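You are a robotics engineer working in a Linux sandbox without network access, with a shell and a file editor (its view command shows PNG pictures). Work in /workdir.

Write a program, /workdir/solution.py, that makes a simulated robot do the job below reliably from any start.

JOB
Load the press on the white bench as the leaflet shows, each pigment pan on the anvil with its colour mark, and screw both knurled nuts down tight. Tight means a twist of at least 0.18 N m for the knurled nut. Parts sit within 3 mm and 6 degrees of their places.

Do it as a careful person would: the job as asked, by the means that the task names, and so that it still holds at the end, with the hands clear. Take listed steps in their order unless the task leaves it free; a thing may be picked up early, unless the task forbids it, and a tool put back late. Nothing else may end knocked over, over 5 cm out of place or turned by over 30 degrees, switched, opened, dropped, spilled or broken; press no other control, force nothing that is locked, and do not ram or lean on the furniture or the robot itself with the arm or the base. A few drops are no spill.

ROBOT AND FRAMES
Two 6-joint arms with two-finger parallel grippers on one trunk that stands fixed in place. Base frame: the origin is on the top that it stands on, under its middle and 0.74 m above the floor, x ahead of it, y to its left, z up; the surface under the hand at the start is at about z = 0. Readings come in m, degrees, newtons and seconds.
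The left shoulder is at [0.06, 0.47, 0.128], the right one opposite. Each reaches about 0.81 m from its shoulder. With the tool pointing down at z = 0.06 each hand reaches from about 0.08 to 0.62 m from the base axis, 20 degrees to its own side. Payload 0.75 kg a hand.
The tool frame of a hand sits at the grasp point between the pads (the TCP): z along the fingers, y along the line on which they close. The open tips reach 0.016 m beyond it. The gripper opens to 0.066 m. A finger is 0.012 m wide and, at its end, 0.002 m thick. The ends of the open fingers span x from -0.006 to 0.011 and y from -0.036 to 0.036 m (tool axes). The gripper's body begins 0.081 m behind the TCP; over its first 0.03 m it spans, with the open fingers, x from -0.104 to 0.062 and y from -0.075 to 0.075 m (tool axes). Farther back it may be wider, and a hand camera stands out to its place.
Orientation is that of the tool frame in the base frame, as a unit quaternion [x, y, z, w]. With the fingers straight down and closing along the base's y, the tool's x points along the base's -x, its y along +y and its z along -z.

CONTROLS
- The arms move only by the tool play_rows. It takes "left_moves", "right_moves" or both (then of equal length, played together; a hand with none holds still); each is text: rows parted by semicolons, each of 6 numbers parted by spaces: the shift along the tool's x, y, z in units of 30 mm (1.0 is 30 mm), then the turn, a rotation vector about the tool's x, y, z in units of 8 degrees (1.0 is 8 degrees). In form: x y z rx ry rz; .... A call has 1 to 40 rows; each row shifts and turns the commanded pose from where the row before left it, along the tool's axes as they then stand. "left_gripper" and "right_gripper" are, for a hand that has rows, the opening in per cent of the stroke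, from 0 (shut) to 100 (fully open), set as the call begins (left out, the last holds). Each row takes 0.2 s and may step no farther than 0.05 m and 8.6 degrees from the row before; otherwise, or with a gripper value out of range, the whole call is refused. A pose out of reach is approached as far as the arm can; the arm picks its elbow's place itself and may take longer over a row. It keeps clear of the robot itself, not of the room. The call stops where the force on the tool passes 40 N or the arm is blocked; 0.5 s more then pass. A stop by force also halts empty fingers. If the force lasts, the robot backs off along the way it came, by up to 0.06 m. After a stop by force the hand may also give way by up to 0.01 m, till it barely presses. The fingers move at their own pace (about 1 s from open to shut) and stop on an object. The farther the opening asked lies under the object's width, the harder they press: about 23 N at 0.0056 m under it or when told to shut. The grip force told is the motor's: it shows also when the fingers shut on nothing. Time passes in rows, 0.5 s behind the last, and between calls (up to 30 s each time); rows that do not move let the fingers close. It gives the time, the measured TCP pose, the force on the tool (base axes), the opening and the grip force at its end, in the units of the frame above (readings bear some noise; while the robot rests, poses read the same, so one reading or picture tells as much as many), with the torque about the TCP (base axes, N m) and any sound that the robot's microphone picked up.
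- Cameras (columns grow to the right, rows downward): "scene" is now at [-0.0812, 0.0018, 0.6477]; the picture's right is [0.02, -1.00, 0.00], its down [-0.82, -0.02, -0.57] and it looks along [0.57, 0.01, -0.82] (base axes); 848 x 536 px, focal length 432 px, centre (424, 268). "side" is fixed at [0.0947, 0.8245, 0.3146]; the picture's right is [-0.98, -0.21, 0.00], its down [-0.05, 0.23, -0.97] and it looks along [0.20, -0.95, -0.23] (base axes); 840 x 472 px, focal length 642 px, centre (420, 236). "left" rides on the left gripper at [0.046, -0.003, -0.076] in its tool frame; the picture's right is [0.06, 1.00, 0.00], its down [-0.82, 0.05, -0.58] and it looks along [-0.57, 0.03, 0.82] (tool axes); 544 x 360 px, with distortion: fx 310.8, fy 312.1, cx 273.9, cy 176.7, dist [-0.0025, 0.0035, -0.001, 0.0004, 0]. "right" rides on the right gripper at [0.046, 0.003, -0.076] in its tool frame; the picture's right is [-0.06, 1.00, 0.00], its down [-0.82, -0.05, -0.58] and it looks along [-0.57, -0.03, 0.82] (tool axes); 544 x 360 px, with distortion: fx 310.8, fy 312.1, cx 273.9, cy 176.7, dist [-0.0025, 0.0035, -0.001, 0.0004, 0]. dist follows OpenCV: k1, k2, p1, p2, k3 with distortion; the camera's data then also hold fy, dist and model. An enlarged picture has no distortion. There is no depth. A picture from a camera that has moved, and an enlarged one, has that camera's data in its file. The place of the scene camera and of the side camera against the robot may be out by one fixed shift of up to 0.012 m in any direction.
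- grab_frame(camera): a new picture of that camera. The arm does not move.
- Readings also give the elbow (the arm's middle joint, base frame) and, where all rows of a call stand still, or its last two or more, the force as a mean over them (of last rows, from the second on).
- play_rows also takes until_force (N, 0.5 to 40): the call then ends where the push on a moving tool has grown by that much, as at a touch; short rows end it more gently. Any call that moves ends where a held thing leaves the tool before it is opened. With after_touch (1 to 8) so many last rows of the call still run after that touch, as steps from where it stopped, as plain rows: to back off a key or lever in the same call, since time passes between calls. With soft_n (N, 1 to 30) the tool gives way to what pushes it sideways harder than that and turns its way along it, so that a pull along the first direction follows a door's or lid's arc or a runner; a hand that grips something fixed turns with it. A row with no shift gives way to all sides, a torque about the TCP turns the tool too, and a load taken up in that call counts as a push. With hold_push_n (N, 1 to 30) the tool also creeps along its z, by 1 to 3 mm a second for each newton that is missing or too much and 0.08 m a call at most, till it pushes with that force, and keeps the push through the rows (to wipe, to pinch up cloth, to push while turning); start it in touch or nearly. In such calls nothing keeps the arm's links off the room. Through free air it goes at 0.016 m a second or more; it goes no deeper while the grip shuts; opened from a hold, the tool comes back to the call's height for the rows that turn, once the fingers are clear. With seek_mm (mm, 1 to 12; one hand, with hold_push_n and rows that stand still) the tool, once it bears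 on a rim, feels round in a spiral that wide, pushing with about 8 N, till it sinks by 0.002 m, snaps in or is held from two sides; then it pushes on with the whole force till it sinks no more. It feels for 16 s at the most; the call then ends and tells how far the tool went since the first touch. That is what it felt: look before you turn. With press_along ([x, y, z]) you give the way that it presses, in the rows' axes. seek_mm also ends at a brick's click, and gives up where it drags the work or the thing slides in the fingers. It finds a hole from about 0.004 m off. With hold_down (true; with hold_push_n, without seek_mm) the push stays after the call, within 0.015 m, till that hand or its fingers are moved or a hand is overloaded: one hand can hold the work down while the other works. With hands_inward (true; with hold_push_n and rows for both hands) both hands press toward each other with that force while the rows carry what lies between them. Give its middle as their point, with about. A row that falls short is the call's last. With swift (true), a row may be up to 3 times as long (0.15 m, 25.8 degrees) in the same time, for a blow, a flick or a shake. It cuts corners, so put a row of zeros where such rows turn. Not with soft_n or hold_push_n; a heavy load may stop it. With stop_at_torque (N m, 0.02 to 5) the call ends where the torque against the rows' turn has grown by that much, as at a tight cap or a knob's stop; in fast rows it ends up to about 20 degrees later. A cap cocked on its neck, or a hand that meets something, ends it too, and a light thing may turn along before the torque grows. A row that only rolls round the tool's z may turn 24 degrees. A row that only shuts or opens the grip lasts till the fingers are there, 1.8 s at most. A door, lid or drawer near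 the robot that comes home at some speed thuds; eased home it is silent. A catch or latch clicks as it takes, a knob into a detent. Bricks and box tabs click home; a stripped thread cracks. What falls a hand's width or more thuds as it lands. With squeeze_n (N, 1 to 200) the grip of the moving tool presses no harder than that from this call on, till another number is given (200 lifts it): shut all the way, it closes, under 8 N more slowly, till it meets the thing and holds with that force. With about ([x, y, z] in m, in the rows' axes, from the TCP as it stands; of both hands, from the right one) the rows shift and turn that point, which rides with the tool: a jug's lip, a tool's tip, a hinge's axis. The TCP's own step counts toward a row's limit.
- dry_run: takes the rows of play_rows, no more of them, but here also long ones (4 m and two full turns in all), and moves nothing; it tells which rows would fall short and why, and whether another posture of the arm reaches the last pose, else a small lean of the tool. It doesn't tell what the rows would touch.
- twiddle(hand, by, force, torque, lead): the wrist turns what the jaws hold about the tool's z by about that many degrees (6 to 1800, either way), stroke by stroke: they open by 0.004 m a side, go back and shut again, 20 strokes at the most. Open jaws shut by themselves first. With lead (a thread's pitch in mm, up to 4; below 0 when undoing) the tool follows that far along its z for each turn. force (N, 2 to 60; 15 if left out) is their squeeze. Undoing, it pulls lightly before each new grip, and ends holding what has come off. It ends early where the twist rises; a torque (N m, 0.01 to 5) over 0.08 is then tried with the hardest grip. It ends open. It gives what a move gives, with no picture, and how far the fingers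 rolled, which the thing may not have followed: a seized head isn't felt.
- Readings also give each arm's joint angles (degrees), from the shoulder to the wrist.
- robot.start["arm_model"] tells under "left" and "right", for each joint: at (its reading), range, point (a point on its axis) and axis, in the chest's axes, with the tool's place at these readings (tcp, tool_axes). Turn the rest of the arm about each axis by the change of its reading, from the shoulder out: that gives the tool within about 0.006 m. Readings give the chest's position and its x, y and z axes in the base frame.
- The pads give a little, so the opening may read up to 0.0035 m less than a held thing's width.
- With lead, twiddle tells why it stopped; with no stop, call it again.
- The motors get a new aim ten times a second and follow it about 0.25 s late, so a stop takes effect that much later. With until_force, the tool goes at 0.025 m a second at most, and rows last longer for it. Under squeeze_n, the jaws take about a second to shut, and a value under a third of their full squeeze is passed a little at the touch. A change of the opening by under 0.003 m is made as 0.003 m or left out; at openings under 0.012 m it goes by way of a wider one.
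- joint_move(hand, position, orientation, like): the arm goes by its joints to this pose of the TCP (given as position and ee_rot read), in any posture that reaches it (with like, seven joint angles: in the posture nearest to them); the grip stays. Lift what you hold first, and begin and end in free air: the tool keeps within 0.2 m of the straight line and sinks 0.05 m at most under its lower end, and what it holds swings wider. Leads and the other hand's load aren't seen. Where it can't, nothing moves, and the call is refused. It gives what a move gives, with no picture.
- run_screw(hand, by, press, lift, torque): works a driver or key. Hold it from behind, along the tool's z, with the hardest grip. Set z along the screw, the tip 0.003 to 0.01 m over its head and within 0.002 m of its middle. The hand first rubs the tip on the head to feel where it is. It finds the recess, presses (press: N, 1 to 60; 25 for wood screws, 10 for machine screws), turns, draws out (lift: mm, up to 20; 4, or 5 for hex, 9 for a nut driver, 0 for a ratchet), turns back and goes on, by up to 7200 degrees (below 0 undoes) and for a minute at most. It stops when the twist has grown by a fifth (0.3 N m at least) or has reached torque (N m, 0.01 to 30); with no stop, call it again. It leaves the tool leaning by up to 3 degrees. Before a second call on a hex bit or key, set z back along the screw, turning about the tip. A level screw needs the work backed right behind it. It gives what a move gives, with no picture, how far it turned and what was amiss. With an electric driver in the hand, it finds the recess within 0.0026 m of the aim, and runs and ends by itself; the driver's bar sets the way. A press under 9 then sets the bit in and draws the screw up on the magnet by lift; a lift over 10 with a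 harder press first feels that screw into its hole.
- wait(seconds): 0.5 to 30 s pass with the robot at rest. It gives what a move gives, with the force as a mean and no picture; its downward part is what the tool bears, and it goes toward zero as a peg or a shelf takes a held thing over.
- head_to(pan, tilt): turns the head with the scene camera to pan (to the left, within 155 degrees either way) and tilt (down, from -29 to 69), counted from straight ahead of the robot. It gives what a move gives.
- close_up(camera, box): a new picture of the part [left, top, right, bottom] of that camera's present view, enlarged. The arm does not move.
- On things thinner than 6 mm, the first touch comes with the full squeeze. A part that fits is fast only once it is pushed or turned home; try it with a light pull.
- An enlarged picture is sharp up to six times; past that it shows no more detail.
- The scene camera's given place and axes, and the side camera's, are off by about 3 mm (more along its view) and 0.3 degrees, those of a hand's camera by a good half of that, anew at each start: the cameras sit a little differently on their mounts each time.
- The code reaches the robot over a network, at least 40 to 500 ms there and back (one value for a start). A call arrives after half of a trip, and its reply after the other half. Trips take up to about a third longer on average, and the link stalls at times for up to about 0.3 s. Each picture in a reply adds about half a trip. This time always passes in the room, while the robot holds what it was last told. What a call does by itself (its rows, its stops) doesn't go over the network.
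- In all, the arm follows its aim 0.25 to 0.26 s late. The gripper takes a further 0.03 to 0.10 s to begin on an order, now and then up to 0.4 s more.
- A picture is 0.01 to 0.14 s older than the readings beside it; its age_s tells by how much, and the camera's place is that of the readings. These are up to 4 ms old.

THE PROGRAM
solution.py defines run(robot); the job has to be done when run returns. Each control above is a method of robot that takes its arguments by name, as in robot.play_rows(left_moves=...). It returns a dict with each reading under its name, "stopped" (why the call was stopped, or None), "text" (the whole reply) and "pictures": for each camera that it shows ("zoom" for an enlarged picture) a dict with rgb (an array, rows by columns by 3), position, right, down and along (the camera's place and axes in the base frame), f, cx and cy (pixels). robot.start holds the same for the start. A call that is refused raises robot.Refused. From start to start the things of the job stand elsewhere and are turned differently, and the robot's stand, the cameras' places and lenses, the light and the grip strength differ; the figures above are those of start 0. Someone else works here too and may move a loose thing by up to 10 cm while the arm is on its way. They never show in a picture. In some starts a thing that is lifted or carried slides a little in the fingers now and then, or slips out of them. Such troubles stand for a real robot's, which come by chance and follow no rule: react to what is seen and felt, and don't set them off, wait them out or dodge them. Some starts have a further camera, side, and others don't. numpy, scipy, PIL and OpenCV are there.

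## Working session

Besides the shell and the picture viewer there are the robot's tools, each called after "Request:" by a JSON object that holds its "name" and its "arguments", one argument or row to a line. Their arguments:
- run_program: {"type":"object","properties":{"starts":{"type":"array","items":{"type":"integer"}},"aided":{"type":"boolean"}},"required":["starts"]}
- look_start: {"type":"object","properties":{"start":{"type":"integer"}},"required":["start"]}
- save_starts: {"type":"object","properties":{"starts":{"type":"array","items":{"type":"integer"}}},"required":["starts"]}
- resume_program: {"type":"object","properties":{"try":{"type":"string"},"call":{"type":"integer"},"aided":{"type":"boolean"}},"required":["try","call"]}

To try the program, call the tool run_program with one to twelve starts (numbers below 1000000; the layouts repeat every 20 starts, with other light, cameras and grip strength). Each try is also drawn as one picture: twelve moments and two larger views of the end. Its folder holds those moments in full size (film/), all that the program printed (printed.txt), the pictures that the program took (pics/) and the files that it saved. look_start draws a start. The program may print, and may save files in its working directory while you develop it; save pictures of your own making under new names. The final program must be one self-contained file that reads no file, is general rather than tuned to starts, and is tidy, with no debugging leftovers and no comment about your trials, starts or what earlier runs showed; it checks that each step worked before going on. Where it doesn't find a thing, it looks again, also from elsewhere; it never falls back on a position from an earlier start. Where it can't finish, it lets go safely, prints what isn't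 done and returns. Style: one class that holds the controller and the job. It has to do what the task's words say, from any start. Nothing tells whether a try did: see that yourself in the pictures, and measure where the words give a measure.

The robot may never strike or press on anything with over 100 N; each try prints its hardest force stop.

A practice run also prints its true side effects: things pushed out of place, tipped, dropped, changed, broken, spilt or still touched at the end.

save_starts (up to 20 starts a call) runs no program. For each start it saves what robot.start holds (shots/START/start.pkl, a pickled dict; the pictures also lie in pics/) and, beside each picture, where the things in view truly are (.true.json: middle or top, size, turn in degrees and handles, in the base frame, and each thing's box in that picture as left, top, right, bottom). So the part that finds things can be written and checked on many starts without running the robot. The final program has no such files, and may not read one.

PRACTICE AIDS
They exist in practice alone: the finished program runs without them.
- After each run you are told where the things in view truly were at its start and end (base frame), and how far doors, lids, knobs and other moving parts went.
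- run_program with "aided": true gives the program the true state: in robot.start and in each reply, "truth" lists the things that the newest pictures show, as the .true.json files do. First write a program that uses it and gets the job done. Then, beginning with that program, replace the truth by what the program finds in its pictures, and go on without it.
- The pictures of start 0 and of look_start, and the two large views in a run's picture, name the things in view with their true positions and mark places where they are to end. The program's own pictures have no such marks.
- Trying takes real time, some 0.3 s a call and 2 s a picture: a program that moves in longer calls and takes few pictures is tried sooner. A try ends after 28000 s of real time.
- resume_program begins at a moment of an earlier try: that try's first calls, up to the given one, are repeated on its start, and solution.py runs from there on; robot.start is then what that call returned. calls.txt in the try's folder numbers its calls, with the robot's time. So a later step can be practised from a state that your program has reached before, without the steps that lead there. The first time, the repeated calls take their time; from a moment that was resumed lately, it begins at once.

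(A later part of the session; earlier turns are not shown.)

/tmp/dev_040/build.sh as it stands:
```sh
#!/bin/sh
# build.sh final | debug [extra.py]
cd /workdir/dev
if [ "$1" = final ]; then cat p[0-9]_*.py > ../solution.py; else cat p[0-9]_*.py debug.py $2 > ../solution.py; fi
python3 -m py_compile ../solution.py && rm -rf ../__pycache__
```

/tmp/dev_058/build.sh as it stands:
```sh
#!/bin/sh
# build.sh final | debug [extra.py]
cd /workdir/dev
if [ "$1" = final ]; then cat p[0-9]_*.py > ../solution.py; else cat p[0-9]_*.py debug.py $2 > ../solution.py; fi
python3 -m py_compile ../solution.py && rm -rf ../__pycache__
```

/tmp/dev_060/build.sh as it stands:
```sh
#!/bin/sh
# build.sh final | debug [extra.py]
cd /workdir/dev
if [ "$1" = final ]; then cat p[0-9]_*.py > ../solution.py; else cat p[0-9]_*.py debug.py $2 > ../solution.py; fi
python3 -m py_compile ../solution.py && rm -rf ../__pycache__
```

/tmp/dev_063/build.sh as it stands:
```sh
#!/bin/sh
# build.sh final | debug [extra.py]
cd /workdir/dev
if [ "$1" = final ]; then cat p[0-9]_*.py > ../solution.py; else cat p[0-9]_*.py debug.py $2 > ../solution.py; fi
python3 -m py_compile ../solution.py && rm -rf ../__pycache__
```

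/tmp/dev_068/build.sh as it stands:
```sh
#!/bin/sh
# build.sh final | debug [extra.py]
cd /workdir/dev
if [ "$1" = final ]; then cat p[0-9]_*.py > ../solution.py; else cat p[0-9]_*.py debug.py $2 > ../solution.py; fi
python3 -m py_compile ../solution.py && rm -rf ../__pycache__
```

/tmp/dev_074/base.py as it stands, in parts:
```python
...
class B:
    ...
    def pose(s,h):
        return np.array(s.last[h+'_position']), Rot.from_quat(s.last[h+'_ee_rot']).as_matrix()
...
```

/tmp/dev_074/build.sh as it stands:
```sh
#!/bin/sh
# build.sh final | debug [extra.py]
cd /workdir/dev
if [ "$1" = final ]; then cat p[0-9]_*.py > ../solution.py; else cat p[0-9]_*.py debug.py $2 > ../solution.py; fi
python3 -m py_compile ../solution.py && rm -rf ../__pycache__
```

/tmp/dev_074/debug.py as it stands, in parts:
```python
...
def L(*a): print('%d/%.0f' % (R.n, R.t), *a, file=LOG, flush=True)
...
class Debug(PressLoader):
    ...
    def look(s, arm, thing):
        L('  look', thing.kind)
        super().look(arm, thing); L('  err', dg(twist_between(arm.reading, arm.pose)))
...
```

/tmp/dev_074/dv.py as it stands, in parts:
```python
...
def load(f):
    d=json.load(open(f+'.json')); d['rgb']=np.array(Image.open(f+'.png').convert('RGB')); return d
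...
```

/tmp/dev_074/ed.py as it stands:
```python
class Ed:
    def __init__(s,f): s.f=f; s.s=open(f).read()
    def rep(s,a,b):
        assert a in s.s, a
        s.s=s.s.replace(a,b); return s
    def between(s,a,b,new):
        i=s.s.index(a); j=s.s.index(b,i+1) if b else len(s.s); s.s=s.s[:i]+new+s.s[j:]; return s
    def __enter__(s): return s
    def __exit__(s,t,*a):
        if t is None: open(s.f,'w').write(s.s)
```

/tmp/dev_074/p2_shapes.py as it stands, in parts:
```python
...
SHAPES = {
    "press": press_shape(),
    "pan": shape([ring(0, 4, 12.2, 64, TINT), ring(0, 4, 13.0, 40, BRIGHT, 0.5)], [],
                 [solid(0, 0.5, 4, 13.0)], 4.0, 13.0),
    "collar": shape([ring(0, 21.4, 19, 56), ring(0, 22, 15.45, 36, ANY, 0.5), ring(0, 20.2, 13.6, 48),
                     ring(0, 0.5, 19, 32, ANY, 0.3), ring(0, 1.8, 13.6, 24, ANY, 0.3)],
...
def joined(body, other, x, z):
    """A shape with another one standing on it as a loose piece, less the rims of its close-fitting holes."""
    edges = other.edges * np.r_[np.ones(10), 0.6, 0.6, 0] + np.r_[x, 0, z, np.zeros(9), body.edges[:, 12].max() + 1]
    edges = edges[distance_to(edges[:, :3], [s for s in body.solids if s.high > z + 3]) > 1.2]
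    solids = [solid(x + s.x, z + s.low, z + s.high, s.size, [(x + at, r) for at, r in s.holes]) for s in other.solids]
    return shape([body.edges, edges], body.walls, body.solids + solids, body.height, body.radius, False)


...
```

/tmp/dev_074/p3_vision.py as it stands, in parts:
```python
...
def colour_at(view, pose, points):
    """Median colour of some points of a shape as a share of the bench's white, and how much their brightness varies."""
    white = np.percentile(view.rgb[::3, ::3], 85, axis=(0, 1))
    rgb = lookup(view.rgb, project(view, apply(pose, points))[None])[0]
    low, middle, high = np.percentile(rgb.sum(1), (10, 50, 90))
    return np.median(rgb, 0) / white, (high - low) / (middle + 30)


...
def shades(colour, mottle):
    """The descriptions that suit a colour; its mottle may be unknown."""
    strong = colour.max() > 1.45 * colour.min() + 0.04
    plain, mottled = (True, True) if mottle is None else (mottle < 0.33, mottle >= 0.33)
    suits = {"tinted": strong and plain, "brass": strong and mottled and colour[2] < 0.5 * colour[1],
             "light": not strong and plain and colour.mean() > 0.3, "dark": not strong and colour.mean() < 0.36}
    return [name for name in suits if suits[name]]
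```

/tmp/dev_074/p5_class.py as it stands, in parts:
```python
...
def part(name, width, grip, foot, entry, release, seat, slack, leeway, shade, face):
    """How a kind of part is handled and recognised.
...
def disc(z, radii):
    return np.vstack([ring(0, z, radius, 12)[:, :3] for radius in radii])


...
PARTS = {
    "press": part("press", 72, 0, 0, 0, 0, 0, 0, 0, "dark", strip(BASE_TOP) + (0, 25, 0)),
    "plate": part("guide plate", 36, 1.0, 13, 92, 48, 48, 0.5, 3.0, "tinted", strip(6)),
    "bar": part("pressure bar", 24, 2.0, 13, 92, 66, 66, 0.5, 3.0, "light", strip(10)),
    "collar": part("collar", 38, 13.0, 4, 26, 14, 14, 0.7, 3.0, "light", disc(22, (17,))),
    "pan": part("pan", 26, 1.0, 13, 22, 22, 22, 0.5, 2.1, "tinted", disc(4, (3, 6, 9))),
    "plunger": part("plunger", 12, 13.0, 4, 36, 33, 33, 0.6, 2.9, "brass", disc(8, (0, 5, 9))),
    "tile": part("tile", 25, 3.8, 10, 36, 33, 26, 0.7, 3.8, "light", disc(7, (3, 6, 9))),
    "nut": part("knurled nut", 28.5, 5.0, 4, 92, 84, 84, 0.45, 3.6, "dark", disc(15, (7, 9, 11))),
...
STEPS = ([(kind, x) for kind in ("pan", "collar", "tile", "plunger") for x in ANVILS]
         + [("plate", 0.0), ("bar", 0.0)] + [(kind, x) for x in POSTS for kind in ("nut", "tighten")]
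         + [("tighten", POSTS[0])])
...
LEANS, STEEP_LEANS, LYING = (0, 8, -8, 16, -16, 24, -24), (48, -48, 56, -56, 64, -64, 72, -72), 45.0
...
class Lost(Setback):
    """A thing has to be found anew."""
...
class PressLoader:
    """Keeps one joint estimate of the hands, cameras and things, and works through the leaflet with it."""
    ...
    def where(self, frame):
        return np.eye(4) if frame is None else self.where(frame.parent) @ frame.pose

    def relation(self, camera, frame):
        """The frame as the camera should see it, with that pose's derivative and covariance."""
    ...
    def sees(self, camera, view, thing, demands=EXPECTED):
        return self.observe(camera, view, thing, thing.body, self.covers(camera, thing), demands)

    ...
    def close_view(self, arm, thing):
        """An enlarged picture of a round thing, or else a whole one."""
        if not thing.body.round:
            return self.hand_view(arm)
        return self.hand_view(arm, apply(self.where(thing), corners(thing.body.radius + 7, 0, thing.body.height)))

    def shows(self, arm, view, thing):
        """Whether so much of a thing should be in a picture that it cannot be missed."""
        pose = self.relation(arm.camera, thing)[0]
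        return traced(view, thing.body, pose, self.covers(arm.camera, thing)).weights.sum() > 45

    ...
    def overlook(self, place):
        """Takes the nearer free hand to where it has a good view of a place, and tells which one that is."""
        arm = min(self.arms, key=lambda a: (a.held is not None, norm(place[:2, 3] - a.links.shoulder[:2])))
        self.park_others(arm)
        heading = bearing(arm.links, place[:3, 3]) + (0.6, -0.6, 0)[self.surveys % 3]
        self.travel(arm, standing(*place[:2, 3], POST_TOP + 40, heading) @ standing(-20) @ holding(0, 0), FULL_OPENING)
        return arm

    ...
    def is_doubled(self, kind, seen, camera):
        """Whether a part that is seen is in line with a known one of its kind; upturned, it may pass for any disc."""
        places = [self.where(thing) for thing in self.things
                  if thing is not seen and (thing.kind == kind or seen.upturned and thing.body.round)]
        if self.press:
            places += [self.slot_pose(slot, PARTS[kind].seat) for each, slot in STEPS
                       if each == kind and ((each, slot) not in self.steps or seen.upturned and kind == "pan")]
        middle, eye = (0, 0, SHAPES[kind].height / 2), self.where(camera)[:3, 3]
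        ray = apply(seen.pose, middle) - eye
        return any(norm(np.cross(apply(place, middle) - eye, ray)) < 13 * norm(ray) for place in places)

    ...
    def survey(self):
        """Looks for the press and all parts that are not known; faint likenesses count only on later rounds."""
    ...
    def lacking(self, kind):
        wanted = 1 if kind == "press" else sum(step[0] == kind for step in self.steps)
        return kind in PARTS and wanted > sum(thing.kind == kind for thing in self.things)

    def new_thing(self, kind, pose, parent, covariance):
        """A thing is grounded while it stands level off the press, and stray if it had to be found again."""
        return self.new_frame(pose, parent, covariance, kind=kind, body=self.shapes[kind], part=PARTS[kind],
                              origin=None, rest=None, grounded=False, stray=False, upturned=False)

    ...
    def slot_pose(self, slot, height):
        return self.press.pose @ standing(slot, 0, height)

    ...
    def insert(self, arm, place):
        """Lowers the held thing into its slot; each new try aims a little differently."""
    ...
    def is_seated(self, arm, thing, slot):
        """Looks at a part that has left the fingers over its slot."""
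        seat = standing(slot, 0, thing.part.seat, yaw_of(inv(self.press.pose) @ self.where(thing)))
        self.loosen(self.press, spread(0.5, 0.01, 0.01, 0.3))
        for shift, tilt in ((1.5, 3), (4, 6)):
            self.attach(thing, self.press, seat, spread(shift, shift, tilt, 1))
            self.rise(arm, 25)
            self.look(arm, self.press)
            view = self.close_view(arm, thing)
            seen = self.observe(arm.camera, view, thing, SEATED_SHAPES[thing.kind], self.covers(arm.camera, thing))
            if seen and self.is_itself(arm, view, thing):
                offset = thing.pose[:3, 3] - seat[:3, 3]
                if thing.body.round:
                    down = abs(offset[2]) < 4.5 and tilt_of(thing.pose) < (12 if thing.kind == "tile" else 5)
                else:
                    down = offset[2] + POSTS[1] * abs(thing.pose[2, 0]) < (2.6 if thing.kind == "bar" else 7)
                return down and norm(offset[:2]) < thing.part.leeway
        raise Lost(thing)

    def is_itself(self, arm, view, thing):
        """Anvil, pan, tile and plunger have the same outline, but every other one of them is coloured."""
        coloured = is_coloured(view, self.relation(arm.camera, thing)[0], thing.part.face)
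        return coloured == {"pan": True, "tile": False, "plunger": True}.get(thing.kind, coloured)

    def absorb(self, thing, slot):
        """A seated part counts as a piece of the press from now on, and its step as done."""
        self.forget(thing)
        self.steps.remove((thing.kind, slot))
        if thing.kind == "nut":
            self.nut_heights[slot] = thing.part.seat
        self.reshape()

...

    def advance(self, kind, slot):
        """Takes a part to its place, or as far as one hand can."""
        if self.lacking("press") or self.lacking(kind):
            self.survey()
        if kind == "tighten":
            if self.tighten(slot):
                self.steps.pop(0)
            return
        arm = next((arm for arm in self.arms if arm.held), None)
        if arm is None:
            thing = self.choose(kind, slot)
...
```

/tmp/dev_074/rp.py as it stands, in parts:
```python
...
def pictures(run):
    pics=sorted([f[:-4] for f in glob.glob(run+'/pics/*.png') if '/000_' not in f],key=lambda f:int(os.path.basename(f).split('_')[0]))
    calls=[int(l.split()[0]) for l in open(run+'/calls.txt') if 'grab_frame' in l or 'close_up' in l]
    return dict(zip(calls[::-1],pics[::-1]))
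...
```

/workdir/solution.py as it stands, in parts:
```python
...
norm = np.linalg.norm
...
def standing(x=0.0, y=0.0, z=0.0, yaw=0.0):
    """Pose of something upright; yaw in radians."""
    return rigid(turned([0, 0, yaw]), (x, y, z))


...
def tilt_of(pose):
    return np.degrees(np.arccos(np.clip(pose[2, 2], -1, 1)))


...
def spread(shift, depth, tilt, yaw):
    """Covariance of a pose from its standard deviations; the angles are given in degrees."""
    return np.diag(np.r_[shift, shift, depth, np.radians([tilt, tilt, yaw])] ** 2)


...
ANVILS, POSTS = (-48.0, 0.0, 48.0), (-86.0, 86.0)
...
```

View /tmp/m.png

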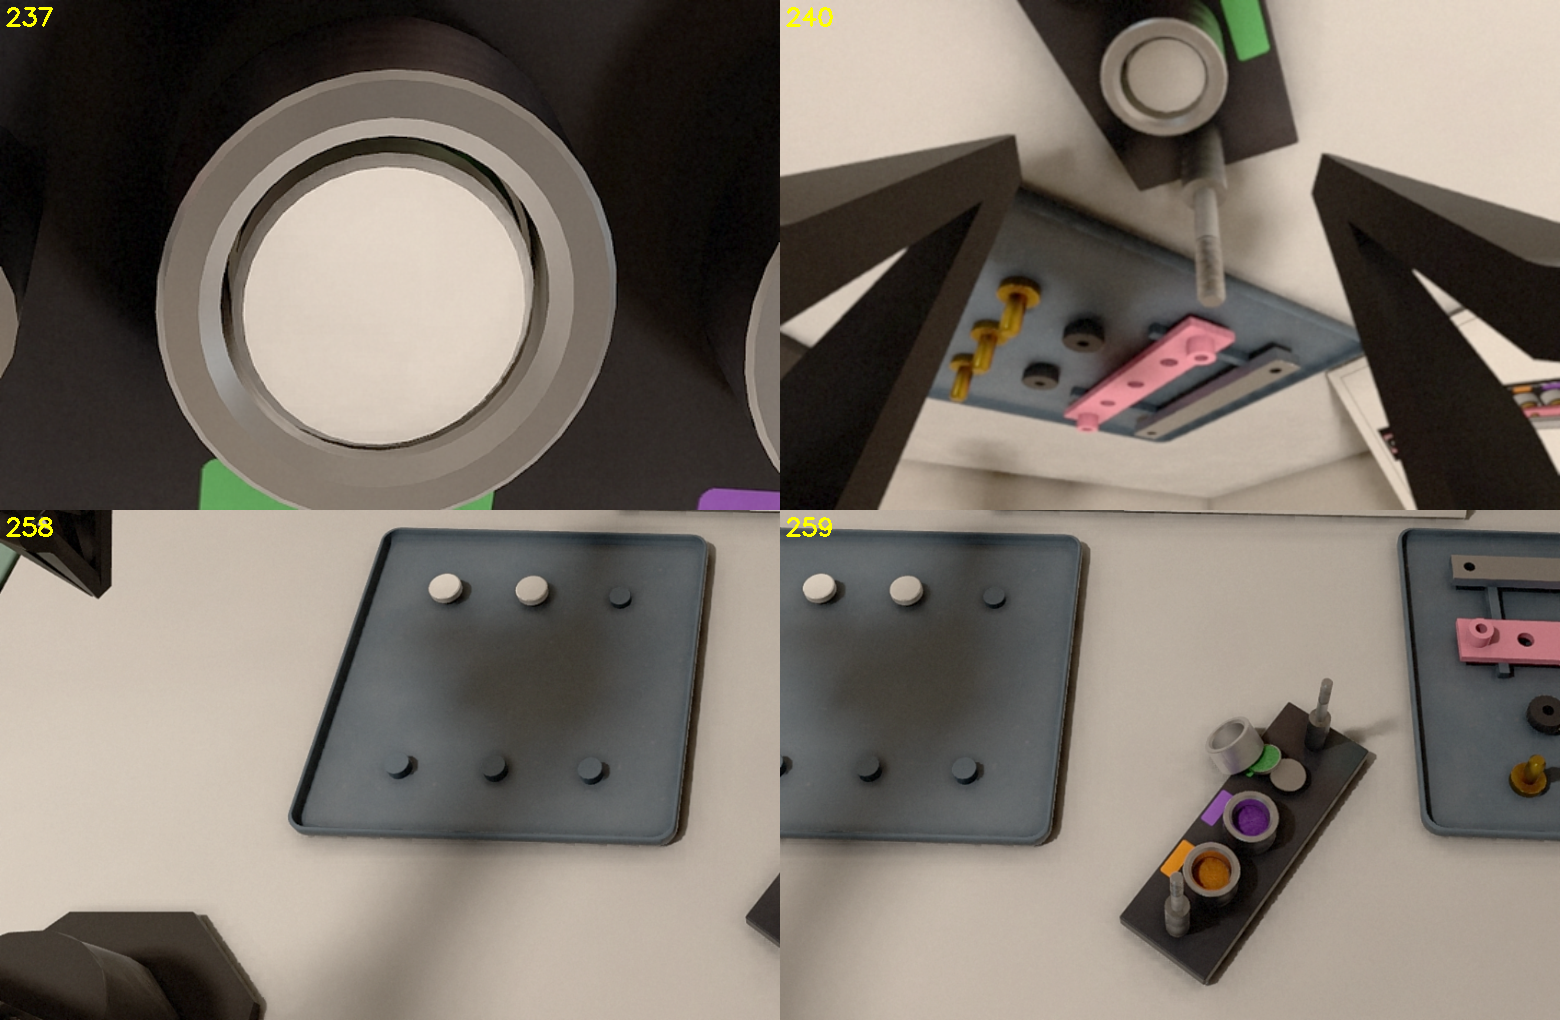

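```bash
cd /workdir/dev; sed -n 312,318p p3_vision.py; cat fresh.py; sed -n 120,140p debug.py | cut -c1-200; cat > /tmp/e.py <<'EOF'
import sys; sys.path.insert(0,'/workdir/dev')
from ed import Ed
with Ed('p5_class.py') as e:
    e.rep('''part("tile", 25, 3.8, 10, 36, 33, 26, 0.7, 3.8,''','''part("tile", 25, 3.8, 10, 36, 33, 26, 0.7, 5.5,''')
    e.rep('''                offset = thing.pose[:3, 3] - seat[:3, 3]
                if thing.body.round:
                    down = abs(offset[2]) < 4.5 and tilt_of(thing.pose) < (12 if thing.kind == "tile" else 5)
                else:
                    down = offset[2] + POSTS[1] * abs(thing.pose[2, 0]) < (2.6 if thing.kind == "bar" else 7)
                return down and norm(offset[:2]) < thing.part.leeway
        raise Lost(thing)
''','''                return self.sits(thing, slot)
        raise Lost(thing)

    @staticmethod
    def sits(thing, slot):
        """Whether a part on the press is measured near enough to its seat; little of a seated tile shows."""
        offset = thing.pose[:3, 3] - (slot, 0, thing.part.seat)
        if thing.body.round:
            height, tilt = (7.5, 15) if thing.kind == "tile" else (4.5, 5)
            down = abs(offset[2]) < height and tilt_of(thing.pose) < tilt
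        else:
            down = offset[2] + POSTS[1] * abs(thing.pose[2, 0]) < (2.6 if thing.kind == "bar" else 7)
        return down and norm(offset[:2]) < thing.part.leeway
''')
    e.rep('''    def advance(self, kind, slot):
        """Takes a part to its place, or as far as one hand can."""
''','''    def search_collars(self):
        """A lost tile may lie in a collar, where it cannot be made out from afar; tells whether it does."""
        for slot in [slot for kind, slot in self.steps if kind == "tile"]:
            tile = self.new_thing("tile", standing(slot, 0, PARTS["tile"].seat), self.press, spread(1.5, 1.5, 3, 1))
            arm = self.overlook(self.where(tile))
            self.look(arm, self.press)
            view = self.close_view(arm, tile)
            light = "light" in shades(*colour_at(view, self.relation(arm.camera, tile)[0], tile.part.face))
            if light and self.sees(arm.camera, view, tile) and self.is_itself(arm, view, tile) and self.sits(tile, slot):
                self.lost.pop("tile", None)
                self.absorb(tile, slot)
                return True
        return False

    def advance(self, kind, slot):
        """Takes a part to its place, or as far as one hand can."""
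        if kind == "tile" and self.press and self.lacking(kind) and self.search_collars():
            return
''')
    e.rep('''        """Whether a part that is seen is in line with a known one of its kind; upturned, it may pass for any disc."""
        places = [self.where(thing) for thing in self.things
                  if thing is not seen and (thing.kind == kind or seen.upturned and thing.body.round)]
        if self.press:
            places += [self.slot_pose(slot, PARTS[kind].seat) for each, slot in STEPS
                       if each == kind and ((each, slot) not in self.steps or seen.upturned and kind == "pan")]
''','''        """Whether a part that is seen is in line with a known one of its kind, or with what may pass for one."""
        places = [self.where(thing) for thing in self.things
                  if thing is not seen and (thing.kind == kind or seen.upturned and thing.body.round)]
        like_seat = kind == "pan" and seen.upturned or kind == "tile" and tilt_of(seen.pose) <= LYING
        if self.press:
            places += [self.slot_pose(slot, PARTS[kind].seat) for each, slot in STEPS
                       if each == kind and (like_seat or (each, slot) not in self.steps)]
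''')
EOF
python3 /tmp/e.py; ./build.sh final;  awk 'length>120' ../solution.py
```

```text
def shades(colour, mottle):
    """The descriptions that suit a colour; its mottle may be unknown."""
    strong = colour.max() > 1.45 * colour.min() + 0.04
    plain, mottled = (True, True) if mottle is None else (mottle < 0.33, mottle >= 0.33)
    suits = {"tinted": strong and plain, "brass": strong and mottled and colour[2] < 0.5 * colour[1],
             "light": not strong and plain and colour.mean() > 0.3, "dark": not strong and colour.mean() < 0.36}
    return [name for name in suits if suits[name]]

# resume without a state: CASES = {time: (run, number of steps done)}; the next step's part is lost
def prepare(s):
    run, done = CASES[min(CASES, key=lambda t: abs(t - R.start['time_s']))]
    PressLoader.prepare(s)
    s.first = STEPS[done]; s.steps = STEPS[done + 1:]
    s.untouched = make_view(pickle.load(open('/workdir/runs/%s/first.pkl' % run, 'rb')))
    s.survey()
    s.steps.insert(0, s.first); s.reshape(); s.lost[s.first[0]] = raised(s.press.pose, 100); s.shaken = bool(s.bare_pans())
Debug.prepare = prepare
_install = Debug.install
def install(s, kind, slot):
    if s.first not in s.steps: raise Setback('test over')
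    _install(s, kind, slot)
Debug.install = install
_run = run
def run(robot):
    robot.start['pictures'] = {c: robot.grab_frame(camera=c)['pictures'][c] for c in ('left', 'right', 'scene')}
    _run(robot)
            d.attempts, d.vain_surveys = Counter(), 0; d.__dict__.setdefault('shaken', False)
            if 'untouched' not in d.__dict__:
                import glob; d0 = pickle.load(open(sorted(glob.glob(RESUME[:-8] + '*.pkl'))[0], 'rb')); d.untouched = d0['bench'].view
            d.untouched.rgb = d.untouched.rgb.astype(np.float32)
            for t in d.things: t.__dict__.setdefault('upturned', False); t.__dict__.setdefault('origin', None); t.__dict__.setdefault('rest', None); t.__dict__.setdefault('stray', False); t.__dict__.s
            R.n = int(RESUME[-8:-4])
        d.work()
    finally: d.flush(); L('END'); pickle.dump(OBS, open('obs.pkl', 'wb'))
            if light and self.sees(arm.camera, view, tile) and self.is_itself(arm, view, tile) and self.sits(tile, slot):
```

```bash
cd /workdir/dev; cat first.py; cat > /tmp/e.py <<'EOF'
import sys; sys.path.insert(0,'/workdir/dev')
from ed import Ed
with Ed('p5_class.py') as e:
    e.rep('''            if light and self.sees(arm.camera, view, tile) and self.is_itself(arm, view, tile) and self.sits(tile, slot):
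''','''            seen = light and self.sees(arm.camera, view, tile) and self.is_itself(arm, view, tile)
            if seen and self.sits(tile, slot):
''')
with Ed('fresh.py') as e:
    e.rep("    s.survey()\n", """    for k, x in STEPS[:done]:
        if k not in ('tile', 'nut', 'tighten'): s.shapes['press'] = joined(s.shapes['press'], SHAPES[k], x, PARTS[k].seat)
    s.survey()
""")
EOF
python3 /tmp/e.py; for r in 074_start104 074_start111; do python3 first.py $r 2>&1 | tail -1; ls ../runs/$r; done; sed -n 222p ../runs/074_start104/calls.txt; sed -n 203p ../runs/074_start111/calls.txt; (echo "CASES = {463: ('074_start104', 6), 454: ('074_start111', 6)}"; cat fresh.py; cat <<'EOF'
def search_collars(s):
    r = PressLoader.search_collars(s); L('NOTE collars', r, s.steps[:3]); return r
Debug.search_collars = search_collars
EOF
) > /tmp/hook.py; ./build.sh debug /tmp/hook.py
```

```text
_inst = Debug.install
def install(s, kind, slot):
    if ('pan', -48.0) not in s.steps: raise Setback('test over')
    PressLoader.install(s, kind, slot)
Debug.install = install
NameError: name 'Debug' is not defined
calls.txt
film
film.png
pics
printed.txt
solution.py
NameError: name 'Debug' is not defined
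calls.txt
film
film.png
pics
printed.txt
solution.py
222 463.1 s play_rows
203 454.3 s play_rows
```

```bash
cd /workdir/dev; python3 - <<'EOF'
from rp import *
for r in ('074_start104','074_start111'):
    P=pictures('../runs/'+r); d=load(P[18]); print(P[18], list(d))
    pickle.dump(d,open('../runs/%s/first.pkl'%r,'wb'))
EOF
```

```text
../runs/074_start104/pics/023_scene ['position', 'right', 'down', 'along', 'f', 'cx', 'cy', 'age_s', 'rgb']
../runs/074_start111/pics/023_scene ['position', 'right', 'down', 'along', 'f', 'cx', 'cy', 'age_s', 'rgb']
```

Request:
{"name": "resume_program", "arguments": {
  "try": "074_start111",
  "call": 203
}}

```text
start 111: the program ran to its end; ended at 591 s after 55 calls; force stops 0; side effects: none; picture: runs/075_start111/film.png
truly, at the start (base frame, m): three pan press middle [0.178, -0.074, 0.046], turned 126.0 degrees; pan of loose green pigment middle [0.211, 0.141, 0.015], turned -84.0 degrees; die collar middle [0.277, 0.292, 0.015], turned -84.0 degrees; pressing tile middle [0.356, 0.299, 0.014], turned -84.0 degrees; brass plunger middle [0.212, -0.29, 0.021], turned -90.0 degrees; pan of loose purple pigment middle [0.197, 0.284, 0.015], turned -84.0 degrees; die collar middle [0.283, 0.22, 0.015], turned -84.0 degrees; pressing tile middle [0.363, 0.228, 0.014], turned -84.0 degrees; brass plunger middle [0.212, -0.35, 0.021], turned -90.0 degrees; pan of loose orange pigment middle [0.204, 0.212, 0.015], turned -84.0 degrees; die collar middle [0.29, 0.148, 0.015], turned -84.0 degrees; pressing tile middle [0.37, 0.156, 0.014], turned -84.0 degrees; brass plunger middle [0.212, -0.41, 0.021], turned -90.0 degrees; guide plate middle [0.331, -0.235, 0.022], turned 89.0 degrees; pressure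 bar middle [0.397, -0.35, 0.018], turned -90.0 degrees; knurled nut middle [0.265, -0.31, 0.012], turned -90.0 degrees
truly, at the end (base frame, m): three pan press middle [0.178, -0.074, 0.046], turned 126.0 degrees; pan of loose green pigment middle [0.205, -0.113, 0.024], turned -97.0 degrees; die collar middle [0.149, -0.034, 0.025], turned -95.0 degrees; pressing tile middle [0.356, 0.299, 0.014], turned -84.0 degrees; brass plunger middle [0.212, -0.29, 0.021], turned -90.0 degrees; pan of loose purple pigment middle [0.178, -0.074, 0.024], turned -124.0 degrees; die collar middle [0.177, -0.074, 0.025], turned -89.0 degrees; pressing tile middle [0.363, 0.228, 0.014], turned -84.0 degrees; brass plunger middle [0.212, -0.35, 0.021], turned -90.0 degrees; pan of loose orange pigment middle [0.149, -0.035, 0.024], turned -93.0 degrees; die collar middle [0.205, -0.113, 0.025], turned -94.0 degrees; pressing tile middle [0.204, -0.113, 0.03], turned 140.0 degrees; brass plunger middle [0.212, -0.41, 0.021], turned -90.0 degrees; guide plate middle [0.331, -0.235, 0.022], turned 89.0 degrees; pressure bar middle [0.397, -0.35, 0.018], turned -90.0 degrees; knurled nut middle [0.265, -0.31, 0.012], turned -90.0 degrees
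Not finished (test over). Still to do: tile, tile, plunger, plunger, plunger, guide plate, pressure bar, knurled nut, tightening, knurled nut, tightening, tightening
```

```bash
cd /workdir/dev; d=$(ls -d ../runs/075_*); grep -E "NOTE|SETBACK|SEATED|SURVEY|STEP|found|see tile" $d/log.txt | cut -c1-200 | head -60
```

```text
16/486 SURVEY
23/495    see tile ok 0.82/87/1z [ 3.4  1.7 -4.8 -0.5 -2.7  0. ] sd [11.  10.7  3.5  0.2  0.2  3. ]
23/495    see tile ok 0.82/87/1z [ 5.6  4.  -8.2  1.3 -3.  -0. ] sd [10.9 10.6  3.5  0.2  0.2  3. ]
23/495 found [('press', [168, -71, 0], 0), ('plate', [321, -231, 13], 0), ('bar', [387, -346, 13], 0), ('plunger', [203, -406, 4], 0), ('plunger', [203, -346, 4], 0), ('plunger', [203, -286, 4], 0), (
23/495 STEP tile -48.0
32/530 NOTE collars False [('tile', -48.0), ('tile', 0.0), ('tile', 48.0)]
32/530 SURVEY
38/539 NOTE adopt tile 0.62 fallen
38/539    see tile ok 0.87/86/0z [-11.6   3.7   4.8  -0.1  -0.4  -0. ] sd [10.3 10.3 10.4  3.   8.   8. ]
38/539 NOTE found [('tile', [196, -108, 42], 88)]
40/556    see tile ok 0.82/76/1 [-0.1 -0.7 -2.8  1.1  3.2  0.1] sd [11.4  3.9  5.   2.3  5.1  9. ]
41/556    see tile ok 0.72/76/1z [-3.3  0.7 -0.6  0.5  1.4 -0.1] sd [2.6 2.1 2.  2.1 3.5 9.2]
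41/556 NOTE lies tile [ 197. -109.   41.] tilt 92 on press [-49.   1.] False 
43/564    see tile ok 0.71/85/5 [-1.2  1.7  3.6 -1.  -5.2  0. ] sd [2.4 3.  3.  1.1 1.3 9.2]
47/577 SETBACK the tile had to be toppled
51/584    see tile ok 0.82/51/3z [ 0.6  2.1  2.6  0.4  0.4 -0. ] sd [1.6 1.5 1.7 3.  3.  1. ]
51/584 NOTE collars True [('tile', 0.0), ('tile', 48.0), ('plunger', -48.0)]
```

```bash
cd /workdir; ls runs | tail -4; ls -la solution.py; tail -5 solution.py | cut -c1-120
```

```text
074_start113
074_start114
074_start115
075_start111
-rw-r--r-- 1 agent agent 120906 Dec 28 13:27 solution.py
    robot.start['pictures'] = {c: robot.grab_frame(camera=c)['pictures'][c] for c in ('left', 'right', 'scene')}
    _run(robot)
def search_collars(s):
    r = PressLoader.search_collars(s); L('NOTE collars', r, s.steps[:3]); return r
Debug.search_collars = search_collars
```

```bash
cd /workdir/dev; ./build.sh final; cd ..; awk 'length>120' solution.py; grep -n -i "debug\|trial\|open(\|pickle" solution.py; diff /tmp/final_074.py solution.py; cp solution.py /tmp/final_076.py; tail -3 solution.py
```

```text
820c820
<     "tile": part("tile", 25, 3.8, 10, 36, 33, 26, 0.7, 3.8, "light", disc(7, (3, 6, 9))),
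---
>     "tile": part("tile", 25, 3.8, 10, 36, 33, 26, 0.7, 5.5, "light", disc(7, (3, 6, 9))),
1338c1338
<         """Whether a part that is seen is in line with a known one of its kind; upturned, it may pass for any disc."""
---
>         """Whether a part that is seen is in line with a known one of its kind, or with what may pass for one."""
1340a1341
>         like_seat = kind == "pan" and seen.upturned or kind == "tile" and tilt_of(seen.pose) <= LYING
1343c1344
<                        if each == kind and ((each, slot) not in self.steps or seen.upturned and kind == "pan")]
---
>                        if each == kind and (like_seat or (each, slot) not in self.steps)]
1814,1819c1815
<                 offset = thing.pose[:3, 3] - seat[:3, 3]
<                 if thing.body.round:
<                     down = abs(offset[2]) < 4.5 and tilt_of(thing.pose) < (12 if thing.kind == "tile" else 5)
<                 else:
<                     down = offset[2] + POSTS[1] * abs(thing.pose[2, 0]) < (2.6 if thing.kind == "bar" else 7)
<                 return down and norm(offset[:2]) < thing.part.leeway
---
>                 return self.sits(thing, slot)
1821a1818,1828
>     @staticmethod
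>     def sits(thing, slot):
>         """Whether a part on the press is measured near enough to its seat; little of a seated tile shows."""
>         offset = thing.pose[:3, 3] - (slot, 0, thing.part.seat)
>         if thing.body.round:
>             height, tilt = (7.5, 15) if thing.kind == "tile" else (4.5, 5)
>             down = abs(offset[2]) < height and tilt_of(thing.pose) < tilt
>         else:
>             down = offset[2] + POSTS[1] * abs(thing.pose[2, 0]) < (2.6 if thing.kind == "bar" else 7)
>         return down and norm(offset[:2]) < thing.part.leeway
> 
1991a1999,2013
>     def search_collars(self):
>         """A lost tile may lie in a collar, where it cannot be made out from afar; tells whether it does."""
>         for slot in [slot for kind, slot in self.steps if kind == "tile"]:
>             tile = self.new_thing("tile", standing(slot, 0, PARTS["tile"].seat), self.press, spread(1.5, 1.5, 3, 1))
>             arm = self.overlook(self.where(tile))
>             self.look(arm, self.press)
>             view = self.close_view(arm, tile)
>             light = "light" in shades(*colour_at(view, self.relation(arm.camera, tile)[0], tile.part.face))
>             seen = light and self.sees(arm.camera, view, tile) and self.is_itself(arm, view, tile)
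>             if seen and self.sits(tile, slot):
>                 self.lost.pop("tile", None)
>                 self.absorb(tile, slot)
>                 return True
>         return False
> 
1993a2016,2017
>         if kind == "tile" and self.press and self.lacking(kind) and self.search_collars():
>             return

def run(robot):
    PressLoader(robot).work()
```

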